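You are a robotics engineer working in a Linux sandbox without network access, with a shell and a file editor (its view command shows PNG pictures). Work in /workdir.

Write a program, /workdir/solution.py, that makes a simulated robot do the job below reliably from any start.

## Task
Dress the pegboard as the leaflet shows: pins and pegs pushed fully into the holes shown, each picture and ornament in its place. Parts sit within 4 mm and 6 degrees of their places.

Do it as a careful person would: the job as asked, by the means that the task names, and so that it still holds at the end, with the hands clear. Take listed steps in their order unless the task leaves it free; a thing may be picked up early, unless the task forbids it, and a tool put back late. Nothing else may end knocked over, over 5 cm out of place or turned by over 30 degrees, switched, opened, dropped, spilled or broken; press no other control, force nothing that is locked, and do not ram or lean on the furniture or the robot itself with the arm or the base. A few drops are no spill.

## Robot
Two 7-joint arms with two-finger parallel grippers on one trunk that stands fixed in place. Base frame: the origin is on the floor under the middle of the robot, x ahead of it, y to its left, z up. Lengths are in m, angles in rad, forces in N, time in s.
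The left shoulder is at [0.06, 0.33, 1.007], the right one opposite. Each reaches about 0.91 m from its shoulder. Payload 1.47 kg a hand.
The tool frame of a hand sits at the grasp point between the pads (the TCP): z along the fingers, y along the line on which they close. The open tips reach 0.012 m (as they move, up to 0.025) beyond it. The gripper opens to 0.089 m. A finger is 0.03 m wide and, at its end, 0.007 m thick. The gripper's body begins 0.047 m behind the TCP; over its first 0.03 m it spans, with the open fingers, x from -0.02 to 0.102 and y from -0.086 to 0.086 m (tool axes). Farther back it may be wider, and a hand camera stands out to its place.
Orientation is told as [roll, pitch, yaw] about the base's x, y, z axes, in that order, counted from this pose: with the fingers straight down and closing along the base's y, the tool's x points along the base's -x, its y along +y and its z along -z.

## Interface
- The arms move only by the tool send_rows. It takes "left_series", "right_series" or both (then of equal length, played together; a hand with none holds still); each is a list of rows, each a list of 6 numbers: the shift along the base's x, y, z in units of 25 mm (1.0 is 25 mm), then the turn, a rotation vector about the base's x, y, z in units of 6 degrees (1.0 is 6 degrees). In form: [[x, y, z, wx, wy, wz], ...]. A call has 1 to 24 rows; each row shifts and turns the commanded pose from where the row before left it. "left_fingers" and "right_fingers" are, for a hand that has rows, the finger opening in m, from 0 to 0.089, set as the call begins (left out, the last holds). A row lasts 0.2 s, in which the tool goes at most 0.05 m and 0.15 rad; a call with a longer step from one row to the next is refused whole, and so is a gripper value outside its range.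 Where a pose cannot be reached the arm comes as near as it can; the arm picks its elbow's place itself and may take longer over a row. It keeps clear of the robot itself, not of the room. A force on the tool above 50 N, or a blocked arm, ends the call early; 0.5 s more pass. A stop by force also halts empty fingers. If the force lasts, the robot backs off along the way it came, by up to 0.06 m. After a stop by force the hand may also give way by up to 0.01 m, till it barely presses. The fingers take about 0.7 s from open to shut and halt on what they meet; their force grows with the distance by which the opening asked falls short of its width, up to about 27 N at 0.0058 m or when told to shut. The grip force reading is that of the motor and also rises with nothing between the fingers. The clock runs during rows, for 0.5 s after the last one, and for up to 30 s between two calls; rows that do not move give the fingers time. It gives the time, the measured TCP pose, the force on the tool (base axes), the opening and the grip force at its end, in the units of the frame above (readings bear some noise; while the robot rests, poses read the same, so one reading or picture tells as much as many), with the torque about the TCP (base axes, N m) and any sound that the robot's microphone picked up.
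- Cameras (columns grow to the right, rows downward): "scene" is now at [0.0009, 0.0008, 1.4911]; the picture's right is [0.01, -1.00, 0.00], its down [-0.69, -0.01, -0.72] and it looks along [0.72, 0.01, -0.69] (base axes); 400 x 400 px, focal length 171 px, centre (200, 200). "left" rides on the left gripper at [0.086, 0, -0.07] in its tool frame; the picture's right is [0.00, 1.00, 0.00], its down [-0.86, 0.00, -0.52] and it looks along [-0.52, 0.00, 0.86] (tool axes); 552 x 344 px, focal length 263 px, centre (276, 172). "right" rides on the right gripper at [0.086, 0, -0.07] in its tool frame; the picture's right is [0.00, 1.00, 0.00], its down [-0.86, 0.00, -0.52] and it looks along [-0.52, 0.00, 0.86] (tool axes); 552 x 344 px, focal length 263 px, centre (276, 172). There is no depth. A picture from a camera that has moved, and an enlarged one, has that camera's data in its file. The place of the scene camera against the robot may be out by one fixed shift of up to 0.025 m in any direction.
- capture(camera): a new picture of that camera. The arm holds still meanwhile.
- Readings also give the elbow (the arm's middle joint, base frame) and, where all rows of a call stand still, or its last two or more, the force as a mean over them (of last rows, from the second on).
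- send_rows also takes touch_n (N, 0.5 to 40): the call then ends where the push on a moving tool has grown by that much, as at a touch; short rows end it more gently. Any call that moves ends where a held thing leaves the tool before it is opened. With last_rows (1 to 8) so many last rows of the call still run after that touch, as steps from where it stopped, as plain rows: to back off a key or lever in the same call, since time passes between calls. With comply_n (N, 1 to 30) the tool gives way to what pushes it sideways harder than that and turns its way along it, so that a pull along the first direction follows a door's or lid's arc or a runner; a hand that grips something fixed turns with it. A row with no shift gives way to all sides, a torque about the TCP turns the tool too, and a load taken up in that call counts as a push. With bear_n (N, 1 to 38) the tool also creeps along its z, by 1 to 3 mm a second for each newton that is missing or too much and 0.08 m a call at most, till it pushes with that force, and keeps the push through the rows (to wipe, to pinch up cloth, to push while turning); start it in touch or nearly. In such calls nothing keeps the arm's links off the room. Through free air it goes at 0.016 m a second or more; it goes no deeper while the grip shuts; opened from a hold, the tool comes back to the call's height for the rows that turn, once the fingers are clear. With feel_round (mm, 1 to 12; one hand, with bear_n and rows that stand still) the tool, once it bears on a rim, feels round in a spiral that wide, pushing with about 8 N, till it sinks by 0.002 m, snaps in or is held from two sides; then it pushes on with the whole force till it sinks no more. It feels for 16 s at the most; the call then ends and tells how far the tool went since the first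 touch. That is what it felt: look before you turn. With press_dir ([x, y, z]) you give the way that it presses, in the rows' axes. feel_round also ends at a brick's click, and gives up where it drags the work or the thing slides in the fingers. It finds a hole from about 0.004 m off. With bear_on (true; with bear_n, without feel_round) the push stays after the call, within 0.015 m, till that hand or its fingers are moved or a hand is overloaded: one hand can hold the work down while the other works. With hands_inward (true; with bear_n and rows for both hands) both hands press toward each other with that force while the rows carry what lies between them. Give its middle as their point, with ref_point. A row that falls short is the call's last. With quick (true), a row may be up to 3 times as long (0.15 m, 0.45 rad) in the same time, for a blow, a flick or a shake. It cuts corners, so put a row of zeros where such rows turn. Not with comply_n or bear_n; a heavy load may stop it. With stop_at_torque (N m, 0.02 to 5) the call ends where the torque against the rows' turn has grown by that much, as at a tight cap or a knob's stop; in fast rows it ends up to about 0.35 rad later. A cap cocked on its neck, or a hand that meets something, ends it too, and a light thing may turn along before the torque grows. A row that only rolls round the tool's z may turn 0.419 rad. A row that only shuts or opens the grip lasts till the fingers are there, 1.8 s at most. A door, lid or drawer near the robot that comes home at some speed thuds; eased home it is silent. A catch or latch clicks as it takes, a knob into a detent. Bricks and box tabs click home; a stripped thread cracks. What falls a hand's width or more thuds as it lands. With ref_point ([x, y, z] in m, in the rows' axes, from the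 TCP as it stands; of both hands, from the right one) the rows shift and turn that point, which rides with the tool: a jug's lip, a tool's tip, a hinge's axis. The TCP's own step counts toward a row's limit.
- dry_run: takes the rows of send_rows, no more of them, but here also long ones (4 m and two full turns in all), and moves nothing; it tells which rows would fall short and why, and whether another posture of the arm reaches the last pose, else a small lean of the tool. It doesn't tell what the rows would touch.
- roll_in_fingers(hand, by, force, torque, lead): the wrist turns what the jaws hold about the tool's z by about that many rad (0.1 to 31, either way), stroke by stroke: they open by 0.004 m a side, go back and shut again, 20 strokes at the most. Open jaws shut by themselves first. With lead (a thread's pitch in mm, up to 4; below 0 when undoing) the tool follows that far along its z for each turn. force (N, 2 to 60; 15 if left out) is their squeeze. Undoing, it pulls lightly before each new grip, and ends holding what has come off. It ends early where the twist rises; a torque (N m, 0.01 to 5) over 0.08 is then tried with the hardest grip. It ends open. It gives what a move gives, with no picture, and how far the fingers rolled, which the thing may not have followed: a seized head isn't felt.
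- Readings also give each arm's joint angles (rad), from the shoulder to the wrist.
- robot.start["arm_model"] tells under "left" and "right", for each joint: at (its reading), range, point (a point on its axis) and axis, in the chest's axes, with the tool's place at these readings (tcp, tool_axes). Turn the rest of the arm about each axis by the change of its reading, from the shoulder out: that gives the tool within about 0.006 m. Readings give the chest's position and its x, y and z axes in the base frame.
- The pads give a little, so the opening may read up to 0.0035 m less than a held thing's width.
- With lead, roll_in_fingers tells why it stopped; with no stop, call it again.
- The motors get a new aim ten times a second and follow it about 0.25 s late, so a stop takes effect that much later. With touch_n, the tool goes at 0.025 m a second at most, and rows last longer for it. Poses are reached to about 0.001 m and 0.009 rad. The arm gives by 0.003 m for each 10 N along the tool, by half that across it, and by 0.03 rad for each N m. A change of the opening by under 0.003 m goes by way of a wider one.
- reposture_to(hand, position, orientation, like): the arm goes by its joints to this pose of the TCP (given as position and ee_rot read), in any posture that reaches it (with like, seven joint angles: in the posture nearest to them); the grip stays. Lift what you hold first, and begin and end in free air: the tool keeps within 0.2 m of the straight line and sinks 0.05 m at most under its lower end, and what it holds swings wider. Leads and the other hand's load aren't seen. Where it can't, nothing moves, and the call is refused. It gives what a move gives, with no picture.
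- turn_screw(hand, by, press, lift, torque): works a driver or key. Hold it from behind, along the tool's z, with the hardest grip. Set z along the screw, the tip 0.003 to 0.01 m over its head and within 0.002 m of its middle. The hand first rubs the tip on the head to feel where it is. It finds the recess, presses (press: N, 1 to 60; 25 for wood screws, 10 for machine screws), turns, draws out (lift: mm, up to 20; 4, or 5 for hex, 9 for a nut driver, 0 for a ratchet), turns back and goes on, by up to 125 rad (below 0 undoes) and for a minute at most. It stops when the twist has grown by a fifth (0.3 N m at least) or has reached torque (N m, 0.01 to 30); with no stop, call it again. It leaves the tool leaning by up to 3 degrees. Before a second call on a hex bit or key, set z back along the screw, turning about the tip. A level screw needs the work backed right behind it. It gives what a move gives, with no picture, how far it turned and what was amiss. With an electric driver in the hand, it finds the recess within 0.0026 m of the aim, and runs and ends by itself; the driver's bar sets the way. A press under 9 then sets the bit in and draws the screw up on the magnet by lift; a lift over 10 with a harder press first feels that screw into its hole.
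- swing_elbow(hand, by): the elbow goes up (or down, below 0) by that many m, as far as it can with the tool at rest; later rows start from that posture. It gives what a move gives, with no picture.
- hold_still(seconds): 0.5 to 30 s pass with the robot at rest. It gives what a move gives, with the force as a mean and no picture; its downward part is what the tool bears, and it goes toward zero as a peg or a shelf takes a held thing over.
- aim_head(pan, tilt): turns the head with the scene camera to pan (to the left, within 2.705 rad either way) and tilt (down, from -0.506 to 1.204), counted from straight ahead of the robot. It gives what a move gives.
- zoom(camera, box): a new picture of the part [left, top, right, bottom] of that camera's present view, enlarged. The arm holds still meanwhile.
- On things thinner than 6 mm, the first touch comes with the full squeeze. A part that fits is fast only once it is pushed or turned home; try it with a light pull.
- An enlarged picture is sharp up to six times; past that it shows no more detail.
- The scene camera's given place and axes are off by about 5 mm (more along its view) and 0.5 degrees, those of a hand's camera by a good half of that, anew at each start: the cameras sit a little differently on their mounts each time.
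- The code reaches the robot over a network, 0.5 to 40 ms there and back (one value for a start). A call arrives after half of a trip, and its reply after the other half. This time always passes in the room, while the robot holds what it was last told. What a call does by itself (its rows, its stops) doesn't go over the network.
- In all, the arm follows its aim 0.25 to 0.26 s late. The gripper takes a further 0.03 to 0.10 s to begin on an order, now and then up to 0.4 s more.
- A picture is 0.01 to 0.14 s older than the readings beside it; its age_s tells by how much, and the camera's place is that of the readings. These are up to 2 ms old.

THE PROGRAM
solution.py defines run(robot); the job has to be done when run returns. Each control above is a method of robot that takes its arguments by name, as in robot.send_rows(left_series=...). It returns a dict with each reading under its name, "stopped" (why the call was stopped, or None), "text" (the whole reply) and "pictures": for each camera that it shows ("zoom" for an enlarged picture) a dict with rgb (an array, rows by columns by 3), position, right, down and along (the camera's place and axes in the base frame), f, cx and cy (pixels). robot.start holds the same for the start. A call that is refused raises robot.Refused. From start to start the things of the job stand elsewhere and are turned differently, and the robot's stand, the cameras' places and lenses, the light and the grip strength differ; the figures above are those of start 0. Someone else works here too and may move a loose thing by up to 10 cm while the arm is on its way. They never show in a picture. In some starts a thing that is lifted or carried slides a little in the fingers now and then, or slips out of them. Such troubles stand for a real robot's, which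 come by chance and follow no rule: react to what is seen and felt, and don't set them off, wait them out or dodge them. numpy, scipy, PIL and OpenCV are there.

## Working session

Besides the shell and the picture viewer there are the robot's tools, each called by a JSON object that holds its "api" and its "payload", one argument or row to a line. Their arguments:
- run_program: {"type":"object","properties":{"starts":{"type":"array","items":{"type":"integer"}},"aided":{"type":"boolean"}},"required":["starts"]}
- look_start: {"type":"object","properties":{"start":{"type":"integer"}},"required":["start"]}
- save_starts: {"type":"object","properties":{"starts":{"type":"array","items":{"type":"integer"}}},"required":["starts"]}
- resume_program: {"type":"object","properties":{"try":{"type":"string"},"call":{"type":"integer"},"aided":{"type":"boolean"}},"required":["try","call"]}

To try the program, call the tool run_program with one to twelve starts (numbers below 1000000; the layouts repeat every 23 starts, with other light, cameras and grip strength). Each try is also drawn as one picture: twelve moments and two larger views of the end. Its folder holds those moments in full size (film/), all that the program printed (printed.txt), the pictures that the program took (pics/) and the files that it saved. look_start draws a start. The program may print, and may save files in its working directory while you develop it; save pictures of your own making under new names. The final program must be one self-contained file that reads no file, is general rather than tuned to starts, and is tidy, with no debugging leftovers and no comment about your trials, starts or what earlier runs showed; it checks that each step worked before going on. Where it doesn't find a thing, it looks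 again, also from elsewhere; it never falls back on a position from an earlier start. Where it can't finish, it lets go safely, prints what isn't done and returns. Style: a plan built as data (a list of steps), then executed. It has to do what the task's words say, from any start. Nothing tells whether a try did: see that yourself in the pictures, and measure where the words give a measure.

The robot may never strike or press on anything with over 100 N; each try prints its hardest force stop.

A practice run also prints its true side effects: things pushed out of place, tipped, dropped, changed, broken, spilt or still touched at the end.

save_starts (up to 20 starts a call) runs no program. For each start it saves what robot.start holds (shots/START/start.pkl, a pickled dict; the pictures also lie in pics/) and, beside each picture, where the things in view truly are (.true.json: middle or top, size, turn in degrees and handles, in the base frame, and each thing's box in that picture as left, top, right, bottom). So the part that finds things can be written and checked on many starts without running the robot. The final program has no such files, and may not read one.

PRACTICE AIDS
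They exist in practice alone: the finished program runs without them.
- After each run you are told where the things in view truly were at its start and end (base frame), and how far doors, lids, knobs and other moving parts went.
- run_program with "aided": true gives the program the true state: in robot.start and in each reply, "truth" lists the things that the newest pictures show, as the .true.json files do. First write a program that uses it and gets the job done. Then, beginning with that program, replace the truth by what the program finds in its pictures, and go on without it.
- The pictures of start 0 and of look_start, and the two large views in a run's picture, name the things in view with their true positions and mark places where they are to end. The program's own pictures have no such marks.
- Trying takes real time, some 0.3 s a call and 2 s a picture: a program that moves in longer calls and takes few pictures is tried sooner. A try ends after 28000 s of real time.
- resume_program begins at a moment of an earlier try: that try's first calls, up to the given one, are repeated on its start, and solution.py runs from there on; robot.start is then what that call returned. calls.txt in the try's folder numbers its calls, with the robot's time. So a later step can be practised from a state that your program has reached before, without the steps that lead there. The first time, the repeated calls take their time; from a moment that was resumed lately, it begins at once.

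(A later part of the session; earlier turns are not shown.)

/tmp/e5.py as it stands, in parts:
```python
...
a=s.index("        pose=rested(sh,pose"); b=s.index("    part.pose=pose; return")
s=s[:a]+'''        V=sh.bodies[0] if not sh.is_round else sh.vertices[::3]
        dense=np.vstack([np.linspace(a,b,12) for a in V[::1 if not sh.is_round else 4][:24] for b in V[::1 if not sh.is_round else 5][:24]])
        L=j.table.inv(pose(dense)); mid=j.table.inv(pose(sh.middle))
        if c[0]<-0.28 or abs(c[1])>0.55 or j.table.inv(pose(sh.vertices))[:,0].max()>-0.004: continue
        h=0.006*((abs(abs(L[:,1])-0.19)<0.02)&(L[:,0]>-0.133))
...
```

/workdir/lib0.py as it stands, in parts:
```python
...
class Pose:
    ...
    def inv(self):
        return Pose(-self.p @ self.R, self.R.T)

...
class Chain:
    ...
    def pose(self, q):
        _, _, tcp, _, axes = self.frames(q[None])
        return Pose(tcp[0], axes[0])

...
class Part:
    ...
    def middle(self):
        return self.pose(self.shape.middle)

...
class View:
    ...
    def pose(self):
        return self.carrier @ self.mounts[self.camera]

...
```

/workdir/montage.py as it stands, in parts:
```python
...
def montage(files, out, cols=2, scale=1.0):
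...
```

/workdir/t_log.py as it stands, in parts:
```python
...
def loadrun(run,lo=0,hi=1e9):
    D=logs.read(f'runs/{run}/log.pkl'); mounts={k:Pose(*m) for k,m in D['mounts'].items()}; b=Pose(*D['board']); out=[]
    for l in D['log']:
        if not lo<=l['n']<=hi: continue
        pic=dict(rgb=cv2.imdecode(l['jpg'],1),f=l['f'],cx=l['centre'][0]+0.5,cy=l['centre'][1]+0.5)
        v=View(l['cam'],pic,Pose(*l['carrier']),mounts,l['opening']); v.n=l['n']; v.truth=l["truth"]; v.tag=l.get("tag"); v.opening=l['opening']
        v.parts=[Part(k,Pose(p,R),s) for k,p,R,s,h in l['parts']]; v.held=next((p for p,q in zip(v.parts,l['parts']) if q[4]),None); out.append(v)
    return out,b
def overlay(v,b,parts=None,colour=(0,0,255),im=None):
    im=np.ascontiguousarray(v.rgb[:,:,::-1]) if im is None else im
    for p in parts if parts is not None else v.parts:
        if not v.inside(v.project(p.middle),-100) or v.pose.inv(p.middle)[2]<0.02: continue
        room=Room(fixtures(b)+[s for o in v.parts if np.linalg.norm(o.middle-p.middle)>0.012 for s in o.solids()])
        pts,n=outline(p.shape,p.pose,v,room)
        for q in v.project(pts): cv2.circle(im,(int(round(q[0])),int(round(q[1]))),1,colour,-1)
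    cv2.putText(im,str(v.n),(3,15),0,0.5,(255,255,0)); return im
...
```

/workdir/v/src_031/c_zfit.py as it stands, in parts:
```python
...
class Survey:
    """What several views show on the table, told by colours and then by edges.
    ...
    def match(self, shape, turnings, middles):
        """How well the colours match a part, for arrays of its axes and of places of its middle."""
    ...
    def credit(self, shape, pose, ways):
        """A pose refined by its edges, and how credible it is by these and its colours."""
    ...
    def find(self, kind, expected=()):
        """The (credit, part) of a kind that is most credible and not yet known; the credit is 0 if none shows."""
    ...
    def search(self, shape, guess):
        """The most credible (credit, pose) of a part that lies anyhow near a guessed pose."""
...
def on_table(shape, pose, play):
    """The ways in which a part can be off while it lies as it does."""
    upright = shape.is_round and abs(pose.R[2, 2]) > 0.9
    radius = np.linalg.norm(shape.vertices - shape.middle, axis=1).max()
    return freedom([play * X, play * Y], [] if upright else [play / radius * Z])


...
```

```bash
cd /workdir && export OMP_NUM_THREADS=1 && cat src/c_zfit.py | sed -n 150,397p; python t_log.py 031_start21 1600 1680
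```

```text
    return image - np.median(seen[seen[:, 0] <= np.percentile(seen[:, 0], 50)], axis=0)


def likeness(image, colour, steep=False):
    """How like a colour each pixel of an image of tones is, from 0 to 1."""
    *mean, spread = COLOURS[colour]
    spreads = np.float32([0.06 + 0.17 * abs(mean[0]), 0.06 + max(0.27 * abs(mean[1]), -0.08 * mean[2]), spread])
    misses = image - np.float32(mean)
    if steep:
        misses -= SHADE * (misses[..., 2:] / SHADE[2]).clip(0.3, 1.2)
    return 1 / (1 + (((misses / spreads) ** 2).sum(-1) / 5) ** 3)


def not_bare(view, image, table):
    """A mask that leaves out the fingers and the bare table: its colour with no edge near."""
    scale = view.f * min(view.pose.R[2, 2], -0.3) / (table.p[2] - view.pose.p[2])
    window = np.ones((int(0.011 * abs(scale)) | 1,) * 2)
    even = cv2.morphologyEx(image[..., 2], cv2.MORPH_GRADIENT, window) < 0.25
    return view.clear * (1 - even * np.max([likeness(image, colour, steep) for colour in ("table", "green")
                                           for steep in (False, True)], axis=0))


class Survey:
    """What several views show on the table, told by colours and then by edges.

    It looks for parts that lie as usual in front of the board, or flat beside it (rear), or anyhow (stacked).
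    """

    MARGIN = 70

    def __init__(self, views, board, known, ruled_out=(), rear=False, stacked=False):
        self.views, self.table, self.fixtures = views, board @ Pose((0, 0, -TABLE_BELOW_TOP_ROW)), fixtures(board)
        self.bare_room = Room(self.fixtures)
        self.known, self.ruled_out, self.rear, self.stacked = list(known), list(ruled_out), rear, stacked
        self.tones = [tones(view, self.table) for view in views]
        self.masks = [not_bare(view, image, self.table) for view, image in zip(views, self.tones)]
        near, far = (-0.02, TABLE_REAR) if rear else (TABLE_FRONT + 0.012, 0)
        self.xs = np.arange(near - self.MARGIN * CELL, far + self.MARGIN * CELL, CELL)
        self.ys = np.arange(-TABLE_SIDE - self.MARGIN * CELL, TABLE_SIDE + self.MARGIN * CELL, CELL)
        self.sought, self.maps, self.counts, self.layers = None, {}, {}, {}
        self.random = np.random.default_rng(0)

    @property
    def room(self):
        return Room(self.fixtures + [solid for part in self.known for solid in part.solids()])

    def colour_maps(self, spot, steep=False):
        """For each view, how like a spot's colour its pixels are, leaving out the known parts."""
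        tint = spot.colour.removeprefix("not "), steep
        if tint not in self.maps:
            self.maps[tint] = [likeness(image, *tint) * mask for image, mask in zip(self.tones, self.masks)]
            for part in self.known:
                self.explain(part, tint)
            for view, image in zip(self.views, self.maps[tint]) if "coal" in tint else ():
                view.blank(image, [pose(half * CORNERS) for pose, half, _ in self.fixtures[-2:]], 3)
        return self.maps[tint]

    def explain(self, part, tint):
        """Take a known part out of the maps of a tint that it might be mistaken for, unless things may lie on it."""
        own = [COLOURS[spot.colour][:3] for spot in part.shape.spots if spot.colour in COLOURS]
        if likeness(np.array(own), *tint).max() > 0.55:
            bodies = part.shape.bodies[self.stacked and not part.shape.is_round and not part.step:]
            for view, image in zip(self.views, self.maps[tint]):
                view.blank(image, map(part.pose, bodies), 3)
            self.layers = {}

    def add(self, part):
        self.known.append(part)
        for tint in self.maps:
            self.explain(part, tint)

    def match(self, shape, turnings, middles):
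        """How well the colours match a part, for arrays of its axes and of places of its middle."""
        offsets = np.array([spot.point for spot in shape.spots]) - shape.middle
        points, total, count = offsets @ turnings.transpose(0, 2, 1) + middles[:, None], 0, 0
        for index, view in enumerate(self.views):
            pixels, sight = view.project(points), np.einsum("nij,ni->nj", turnings, unit(view.pose.p - middles))
            for spot, places, shown in zip(shape.spots, pixels.transpose(1, 0, 2), sample(view.clear, pixels).T):
                facing, alike = 1, sample(self.colour_maps(spot)[index], places)
                if spot.facing is not None:
                    facing = (1.5 * sight @ spot.facing).clip(0, 1)
                    if self.stacked:
                        shaded = sample(self.colour_maps(spot, steep=True)[index], places)
                        alike = np.where(turnings[:, 2] @ spot.facing < 0.7, shaded, alike)
                total = total + facing * alike * (1 if spot.colour in COLOURS else -0.4)
                count = count + facing * shown * (spot.colour in COLOURS)
        return total / (count + 1)

    def credit(self, shape, pose, ways):
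        """A pose refined by its edges, and how credible it is by these and its colours."""
        room = self.room
        fitted, share = fit_edges(shape, pose, self.views, ways, room)
        match = self.match(shape, np.array([pose.R, fitted.R]), np.array([pose(shape.middle), fitted(shape.middle)]))
        middle = fitted(shape.middle)
        apart = room.distance(middle) > -0.002 if shape.is_round else (room.distance(fitted(shape.balls[:, :3])) > 0).mean() > 0.9
        return match.max() * share * (apart and self.bare_room.distance(middle) > 0.003), fitted

    # -- all over the table, for parts that lie flat

    def from_above(self, images, height):
        """The sum of an image for each view, laid on the cells at a height."""
        total = 0
        for view, image in zip(self.views, images):
            corner = view.pose.inv @ self.table @ Pose((self.xs[0], self.ys[0], height))
            lens = np.c_[view.f * np.eye(3, 2), [*view.centre, 1]]
            total = total + cv2.warpPerspective(image, lens @ np.c_[CELL * corner.R[:, 1::-1], corner.p],
                                                (len(self.ys), len(self.xs)), flags=cv2.INTER_LINEAR | cv2.WARP_INVERSE_MAP)
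        return total

    def layer(self, spot, height):
        """The mean likeness to a spot's colour over the views, for each cell at a height."""
        level, maps = round(height / 0.004), self.colour_maps(spot)
        if level not in self.counts:
            self.counts[level] = np.maximum(self.from_above([view.clear for view in self.views], level * 0.004), 1)
        if (spot.colour, level) not in self.layers:
            self.layers[spot.colour, level] = self.from_above(maps, level * 0.004) / self.counts[level]
        return self.layers[spot.colour, level]

    def scores(self, shape, pose):
        """How well the colours match a part at a pose in the table's frame, shifted to each cell of the table."""
        shown = [spot for spot in shape.spots if spot.facing is None or pose.R[2] @ spot.facing > 0.5]
        total = 0
        for spot in shown:
            x, y, z = pose(spot.point)
            layer = self.layer(spot, max(z, 0))
            layer = layer[self.MARGIN + round(x / CELL):, self.MARGIN + round(y / CELL):]
            total = total + (1 if spot.colour in COLOURS else -0.4) * layer[:len(self.xs) - 2 * self.MARGIN,
                                                                            :len(self.ys) - 2 * self.MARGIN]
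        return total / sum(spot.colour in COLOURS for spot in shown)

    def guesses(self, shape, way, rise=0, count=3):
        """The (score, pose) at which the colours best match a part that lies in a given way."""
        centred = way.pose.shifted(rise * Z - way.pose(shape.middle) * (1, 1, 0))
        poses = [Pose(R=about(2, k * 2 * np.pi / way.turns)) @ centred for k in range(way.turns)]
        scores = np.array([self.scores(shape, pose) for pose in poses])
        best, found, room = scores.max(0), [], self.room
        while len(found) < count and best.max() > max(0.25, 0.6 * scores.max()):
            i, j = np.unravel_index(best.argmax(), best.shape)
            pose = self.table @ poses[scores[:, i, j].argmax()].shifted((self.xs[self.MARGIN + i], self.ys[self.MARGIN + j], 0))
            if room.distance(pose(shape.middle)) > -0.002 and self.bare_room.distance(pose(shape.middle) + 0.004 * Z) > 0.002:
                found.append((best.max(), pose))
            best[max(i - 10, 0):i + 11, max(j - 10, 0):j + 11] = 0
        return found

    def find(self, kind, expected=()):
        """The (credit, part) of a kind that is most credible and not yet known; the credit is 0 if none shows."""
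        shape, ruled_out = SHAPES[kind], [place for other, place in self.ruled_out if other == kind]
        if kind != self.sought:
            self.sought, self.maps, self.layers = kind, {}, {}
        if self.stacked:
            guesses = [guess for way in shape.rests for rise in (0, 0.014, 0.028) for guess in self.guesses(shape, way, rise)]
            found = []
            for _, pose in sorted(guesses, key=lambda guess: -guess[0]):
                if len(found) < 5 and all(np.linalg.norm(pose(shape.middle) - other) > 0.025 for other in ruled_out):
                    ruled_out.append(pose(shape.middle))
                    found.append(self.search(shape, pose))
        else:
            poses = [part.pose @ Pose(socket * (side, 1, 1)) for part in self.known if part.kind == "block"
                     for socket in SOCKETS.get(kind, ()) for side in (1, -1)]
            poses += [rested(shape, pose, self.bare_room) for way in shape.rests if way.usual or self.rear
                      for _, pose in self.guesses(shape, way)]
            poses = [pose for pose in [*expected, *poses]
                     if all(np.linalg.norm(pose(shape.middle) - other) > 0.025 for other in ruled_out)]
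            found = [(0, Pose())]
            for pose in poses:
                if 0.85 * self.match(shape, pose.R[None], pose(shape.middle)[None])[0] > max(0.25, *(f[0] for f in found)):
                    found.append(self.credit(shape, pose, on_table(shape, pose, 0.005)))
        credit, pose = max(found, key=lambda pair: pair[0], default=(0, Pose()))
        return credit, Part(kind, pose)

    # -- near one place, for parts that lie anyhow

    def search(self, shape, guess):
        """The most credible (credit, pose) of a part that lies anyhow near a guessed pose."""
        random, corners, count = self.random, shape.vertices[::3 if shape.is_round else 1][:96] - shape.middle, 8000
        spin = about(2, random.uniform(0, 2 * np.pi, count))
        turnings = turn(random.normal(0, 1, (count, 3)) * random.uniform(0, 0.8, (count, 1)) ** 2) @ spin
        turnings = turnings @ np.array([way.pose.R for way in shape.rests])[np.arange(count) % len(shape.rests)]
        middles = guess(shape.middle) + random.normal(0, 0.01, (count, 3))
        for spread in 0.8 ** np.arange(12):
            middles[:, 2] = np.maximum(middles[:, 2], self.table.p[2] - (turnings[:, 2] @ corners.T).min(1))
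            scores = self.match(shape, turnings, middles).reshape(40, -1)
            best = scores.argmax(1) + np.arange(40) * scores.shape[1]
            poses = [Pose(middles[i], turnings[i]) @ Pose(-shape.middle) for i in best[np.argsort(-scores.max(1))]]
            steps = spread * random.normal(0, 1, (40, 30, 6)) * random.uniform(0, 1, (40, 30, 1)) * (np.arange(30) > 0)[:, None]
            middles = (middles[best, None] + 0.012 * steps[..., :3]).reshape(-1, 3)
            turnings = turn(0.4 * steps[..., 3:].reshape(-1, 3)) @ np.repeat(turnings[best], 30, 0)
        distinct = []
        for pose in poses[:12]:
            if all(np.linalg.norm(pose(shape.middle) - other(shape.middle)) > 0.006
                   or abs(pose.R[:, 2] @ other.R[:, 2]) < 0.95 or not shape.is_round and pose.gap(other)[1] > 0.3
                   for other in distinct):
                distinct.append(pose)
        found = [self.credit(shape, pose @ flip, freedom(0.006 * np.eye(3), 0.15 * np.eye(3)))
                 for pose in [guess, *distinct[:3]] for flip in shape.flips]
        room = self.room
        flat = [rested(shape, settled(shape, pose, self.table.p[2]), self.bare_room) for _, pose in found]
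        found += [(1.1 * credit, pose) for credit, pose in (self.credit(shape, pose, on_table(shape, pose, 0.006))
                                                            for pose in flat)]
        return max(found, key=lambda pair: pair[0] * sum(len(outline(shape, pair[1], view, room)[0])
                                                         for view in self.views) ** 0.4)


def rolled(shape, pose):
    """The pose of a round part that leans, rolled about its axis so that its x points down as in its rests."""
    up = pose.R[2]
    return pose @ Pose(R=about(2, np.arctan2(-up[1], -up[0]))) if shape.is_round and abs(up[2]) < 0.99 else pose


def settled(shape, pose, level):
    """The nearest pose in which a part lies flat on a level surface."""
    pose = rolled(shape, pose)
    for _ in range(2):
        flat = max((way.pose.R[2] for way in shape.rests), key=pose.R[2].dot)
        pose = pose @ Pose(shape.middle, turn(np.cross(flat, pose.R[2]))) @ Pose(-shape.middle)
    return pose.shifted((level - pose(shape.vertices)[:, 2].min()) * Z)


def rested(shape, pose, room):
    """A pose raised, if need be, so that the part stands on a foot of the board instead of in it."""
    below = pose(shape.middle) * (1, 1, 0) + Z * (pose(shape.vertices)[:, 2].min() + 0.003)
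    return pose.shifted(FOOT_HEIGHT * Z) if room.distance(below) < 0 else pose


def on_table(shape, pose, play):
    """The ways in which a part can be off while it lies as it does."""
    upright = shape.is_round and abs(pose.R[2, 2]) > 0.9
    radius = np.linalg.norm(shape.vertices - shape.middle, axis=1).max()
    return freedom([play * X, play * Y], [] if upright else [play / radius * Z])


def fixtures(board):
    """The table, the board with the space behind it, its rail and its feet."""
    table = -TABLE_BELOW_TOP_ROW
    boxes = [((0.1, 0, table - 0.1), (0.1 - TABLE_FRONT, 1.5, 0.1)), ((0.3, 0, -0.17), (0.3, BOARD_SIDE, 0.207)),
             ((0, 0, table + 0.012), (0.004, BOARD_SIDE, 0.012))]
    boxes += [((-0.066, y, table + FOOT_HEIGHT / 2), (0.067, 0.02, FOOT_HEIGHT / 2)) for y in (-0.19, 0.19)]
    return [(board @ Pose(centre), np.array(half), False) for centre, half in boxes]


def leaflets(table, parts):
    """The space of the leaflets that lean back on both sides of the board, behind the parts that lie there."""
    places = [table.inv(part.middle) for part in parts]
    fronts = {side: max([0] + [x + 0.035 for x, y, _ in places if side * y > BOARD_SIDE]) for side in (1, -1)}
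    return [(table @ Pose((front, 0, 0), about(1, 0.35)) @ Pose((0.3, 0.75 * side, 0.16)), np.array([0.3, 0.75, 0.16]), False)
            for side, front in fronts.items()]


1607s 1608s 1609s 1610s 1614l 1617l 1622r 1625r 1630l 1634l 1639r 1643r 1647l 1648r 1652l 1653r 1657l 1658r 1662l 1663r 1667l 1668r 1672l 1673r 1678l
```

```bash
cd /workdir && export OMP_NUM_THREADS=1 && cat > t_q.py <<'E'
from t_log import *
V,b=loadrun('031_start21',1606,1626)
parts=V[-1].parts
print([(p.kind,np.round(b.inv(p.middle)*1000)) for p in parts if not p.step])
old=[p for p in parts if p.kind=='shelf' and not p.step][0]
known=[p for p in parts if p is not old]
print(old.pose.R.round(2))
S=Survey(V,b,known)
sh=old.shape
print('match',S.match(sh,old.pose.R[None],old.middle[None]))
c,p=S.find('shelf',[old.pose]); print(c,np.round((p.middle-old.middle)*1000,1))
c,p=S.credit(sh,old.pose,on_table(sh,old.pose,0.005)); print(c,np.round((p(sh.middle)-old.middle)*1000,1))
S=Survey(V,b,known,stacked=True)
c,p=S.search(sh,old.pose); print('search',c,np.round((p(sh.middle)-old.middle)*1000,1),p.R[2].round(2))
montage([overlay(v,b,[old,Part('shelf',p)][:1]) for v in V],'v/a.png',4,0.7)
E
python t_q.py; sed -n 120,150p src/c_zfit.py
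```

```text
[('block', array([-215., -315., -291.])), ('vase', array([ -93.,  367., -275.])), ('candle', array([-122., -543., -278.])), ('cactus', array([ -97.,  249., -275.])), ('jar', array([-135.,  510., -279.])), ('shelf', array([-199.,   60., -295.])), ('fern', array([ -26.,  194., -248.]))]
[[-1.    0.01  0.03]
 [-0.01 -1.    0.  ]
 [ 0.03  0.    1.  ]]
match [0.1297]
0 [-606.1  -89.7 -750. ]
0.025937071635082062 [-4.7 -0.1  0. ]
search 0.4296569289172846 [ 0.5 -0.8 20.7] [-1.    0.03  0.01]


# ---------------------------------------------------------------------------------------------- finding the parts

# Logarithms of red/green, blue/green and brightness, less those of the table; then the spread of brightness.
COLOURS = {
    "table": (0, 0, -0.05, 0.4), "beech": (0.36, -0.15, 0.42, 0.35), "oak": (0.44, -0.2, 0.3, 0.25),
    "card": (0.45, -0.18, 0.36, 0.25),
    "brass": (0.4, -0.85, -0.3, 0.9), "gold": (0.39, -0.55, 0.25, 0.35), "ochre": (0.43, -0.8, 0.05, 0.4),
    "yellow": (0.33, -0.9, 0.45, 0.3), "black": (0.24, 0.09, -0.4, 0.3), "coal": (0.27, 0.02, -0.7, 0.5),
    "slate": (0.08, 0.16, -0.2, 0.35),
    "white": (0.2, 0.12, 0.92, 0.2), "cream": (0.22, 0.05, 0.82, 0.2), "pale": (0.18, 0.1, 0.8, 0.25),
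    "wax": (0.24, 0.03, 0.6, 0.35), "sky": (0.1, 0.2, 0.76, 0.2), "blue": (-0.16, 0.38, -0.2, 0.4),
    "red": (0.87, 0.03, -0.05, 0.3), "scarlet": (1.3, -0.22, -0.1, 0.3), "clay": (0.77, -0.4, -0.7, 0.6),
    "green": (-0.12, -0.05, -0.03, 0.25), "lawn": (0, -0.43, 0.15, 0.25), "leaf": (-0.12, -0.42, -0.15, 0.3),
}
CELL = 0.002
SHADE = np.float32([0.04, -0.08, -0.85])  # how the tones of a steep face differ from those of one that faces up


def tones(view, table):
    """A picture as colour ratios and brightness relative to the table."""
    light = np.log(cv2.GaussianBlur(view.rgb, (0, 0), 0.7).astype(np.float32) + 6)
    image = np.dstack([light[..., 0] - light[..., 1], light[..., 2] - light[..., 1], light.mean(2)])
    grid = np.mgrid[TABLE_FRONT:0:0.005, -TABLE_SIDE:TABLE_SIDE:0.005, :1].reshape(3, -1).T
    pixels = view.project(table(grid))
    shown = sample(view.clear, pixels) > 0.99
    if shown.sum() < 20:
        return image
    seen = sample(image, pixels[shown])
    return image - np.median(seen[seen[:, 0] <= np.percentile(seen[:, 0], 50)], axis=0)
```

View /workdir/v/a.png

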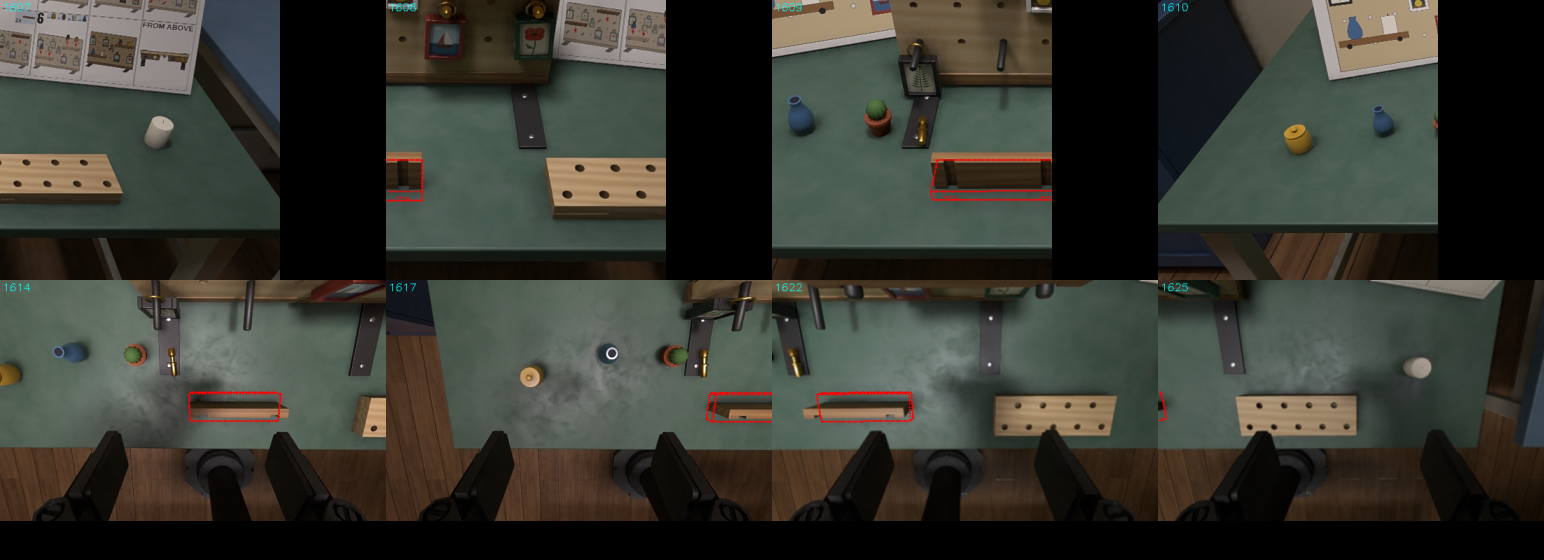

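```bash
cd /workdir && export OMP_NUM_THREADS=1 && grep -a "left the tool\|slipped" runs/*/notes.txt | cut -c1-150 | sed 's/; the commanded.*//' | tail -40; echo; for r in runs/02[5-9]_* runs/03*; do grep -a -A1 "meet shelf" $r/notes.txt | grep -a " grip " | sed "s|^|$r |; s/  */ /g" | cut -c1-110; done | tail -40; grep -a -B1 -A3 "pick shelf" runs/031_start21/notes.txt | grep -a width
```

```text
runs/015_start0/notes.txt:[209 316s]   stop send_rows stopped in row 8 (left hand): the held thing left the tool
runs/015_start0/notes.txt:[209 319s] SETBACK the left arm was stopped: stopped in row 8 (left hand): the held thing left the tool
runs/016_start5/notes.txt:[172 284s]   stop reposture_to stopped (right hand): the held thing left the tool
runs/016_start5/notes.txt:[172 286s] SETBACK the pin slipped out of the fingers
runs/020_start1/notes.txt:[667 1010s]   stop send_rows stopped in row 2 (left hand): the held thing left the tool
runs/020_start1/notes.txt:[667 1011s] SETBACK the left arm was stopped: stopped in row 2 (left hand): the held thing left the tool
runs/024_start0/notes.txt:[397 571s]   stop send_rows stopped in row 3 (left hand): the held thing left the tool
runs/024_start0/notes.txt:[397 573s] SETBACK the poppy slipped out of the fingers
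runs/025_start26/notes.txt:[177 253s] SETBACK the pin slipped out of the fingers
runs/025_start26/notes.txt:[299 454s] SETBACK the pear slipped out of the fingers
runs/025_start26/notes.txt:[386 617s] SETBACK the fern slipped out of the fingers
runs/025_start26/notes.txt:[472 771s] SETBACK the poppy slipped out of the fingers
runs/025_start26/notes.txt:[719 1289s] SETBACK the peg slipped out of the fingers
runs/025_start26/notes.txt:[883 1631s] SETBACK the peg slipped out of the fingers
runs/025_start28/notes.txt:[75 125s] SETBACK the pin slipped out of the fingers
runs/025_start28/notes.txt:[139 277s] SETBACK the pin slipped out of the fingers
runs/025_start28/notes.txt:[218 450s] SETBACK the pin slipped out of the fingers
runs/025_start28/notes.txt:[313 641s] SETBACK the pin slipped out of the fingers
runs/025_start28/notes.txt:[762 1539s] SETBACK the pear slipped out of the fingers
runs/025_start28/notes.txt:[868 1761s] SETBACK the fern slipped out of the fingers
runs/025_start28/notes.txt:[1381 2692s] SETBACK the shelf slipped out of the fingers
runs/025_start28/notes.txt:[1569 3041s] SETBACK the vase slipped out of the fingers
runs/025_start28/notes.txt:[1617 3117s] SETBACK the candle slipped out of the fingers
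runs/025_start28/notes.txt:[1671 3203s] SETBACK the cactus slipped out of the fingers
runs/025_start28/notes.txt:[1780 3460s] SETBACK the jar slipped out of the fingers
runs/025_start30/notes.txt:[306 448s] SETBACK the fern slipped out of the fingers
runs/025_start30/notes.txt:[358 554s] SETBACK the boat slipped out of the fingers
runs/025_start30/notes.txt:[841 1496s] SETBACK the peg slipped out of the fingers
runs/027_start13/notes.txt:[271 397s]   stop send_rows stopped in row 7 (right hand): the held thing left the tool
runs/027_start13/notes.txt:[271 399s] SETBACK the house slipped out of the fingers
runs/031_start17/notes.txt:[513 727s]   stop send_rows stopped in row 7 (left hand): the held thing left the tool
runs/031_start17/notes.txt:[513 729s] SETBACK the peg slipped out of the fingers
runs/031_start21/notes.txt:[1139 1996s]   stop send_rows stopped in row 8 (left hand): the held thing left the tool
runs/031_start21/notes.txt:[1139 1998s] SETBACK the shelf slipped out of the fingers
runs/031_start21/notes.txt:[1415 2628s]   stop send_rows stopped in row 8 (right hand): the held thing left the tool
runs/031_start21/notes.txt:[1415 2630s] SETBACK the shelf slipped out of the fingers

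runs/025_start28 [1332 2617s] grip [-1.1 -0. 1. ] [-0. -0.2 -0. ] 0.73 true-believed [0.6 0.5 0.8] yaw 90.0 ti
runs/025_start28 [1522 2972s] grip [-0.4 0. -0.3] [ 0. -0.2 0. ] 0.69 true-believed [-0.4 0.6 0.2] yaw -90.0 t
runs/025_start30 [1259 2601s] grip [-0.7 0. 1.1] [ 0. -0. -0.] 0.68 true-believed [-0.3 0.5 1.5] yaw -90.0 til
runs/027_start12 [541 795s] grip [0. 0. 0.1] [-0. -0. 0.] 0.71 no truth
runs/027_start12 [632 960s] grip [-0.2 0. -0.4] [-0. -0.1 0. ] 0.69 no truth
runs/027_start13 [666 1028s] grip [ 0.1 -0. 0.9] [0. 0. 0.] 0.7 no truth
runs/027_start13 [758 1194s] grip [-0.6 0. -0.2] [ 0. -0.7 0. ] 0.68 no truth
runs/027_start14 [589 874s] grip [-0.5 0. 0.3] [-0. -0.2 -0. ] 0.75 no truth
runs/027_start14 [640 949s] grip [-0. 0. -0.2] [ 0. 0.1 -0. ] 0.75 no truth
runs/027_start15 [718 1148s] grip [-0.1 0. 0. ] [-0. -0.1 -0. ] 0.72 no truth
runs/027_start15 [769 1224s] grip [-1.4 0. 0.9] [-0. -0. 0.] 0.65 no truth
runs/027_start16 [691 1131s] grip [-0.3 -0. -0.5] [-0. 0.1 0. ] 0.75 no truth
runs/027_start16 [876 1502s] grip [-0.1 0. 0.4] [ 0. -0.2 -0. ] 0.79 no truth
runs/031_start17 [600 867s] grip [-0.9 -0. 3.9] [-0. 4.2 0. ] 0.73 no truth
runs/031_start17 [612 891s] grip [0.2 0. 0.1] [-0. 0.1 -0. ] 0.69 no truth
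runs/031_start17 [662 966s] grip [ 0.1 -0. -0.1] [-0. 0. 0.] 0.7 no truth
runs/031_start18 [595 893s] grip [ 0.1 0. -0.4] [0. 0.1 0. ] 0.67 no truth
runs/031_start18 [648 970s] grip [-0.3 0. 0.1] [ 0. -0. -0.] 0.7 no truth
runs/031_start19 [532 801s] grip [-1.2 -0. 0.2] [0. 0.5 0. ] 0.69 no truth
runs/031_start19 [677 1143s] grip [ 0.4 0. -0.8] [-0. 0. 0.] 0.75 no truth
runs/031_start20 [543 788s] grip [-1.2 0. 0.5] [-0. 0.1 0. ] 0.8 no truth
runs/031_start20 [594 862s] grip [-1.4 0. 0.7] [ 0. -0.1 0. ] 0.78 no truth
runs/031_start21 [1226 2195s] grip [0.1 0. 0.1] [0. 0.2 0. ] 0.69 no truth
runs/031_start21 [1505 2830s] grip [ 0.8 -0. 0.4] [ 0. -0.3 -0. ] 0.73 no truth
runs/031_start22 [597 895s] grip [-0.6 0. 0.8] [ 0. -0.6 0. ] 0.68 no truth
runs/031_start22 [657 978s] grip [-0.5 0. -0.4] [ 0. 0.2 -0. ] 0.7 no truth
[1138 1996s]   width 55.9 56.0
[1217 2183s]   width 56.2 56.0
[1414 2628s]   width 56.2 56.0
[1496 2816s]   width 55.9 56.0grep: runs/026_start28/notes.txt: No such file or directory
grep: runs/028_start16/notes.txt: No such file or directory
grep: runs/029_start16/notes.txt: No such file or directory
```

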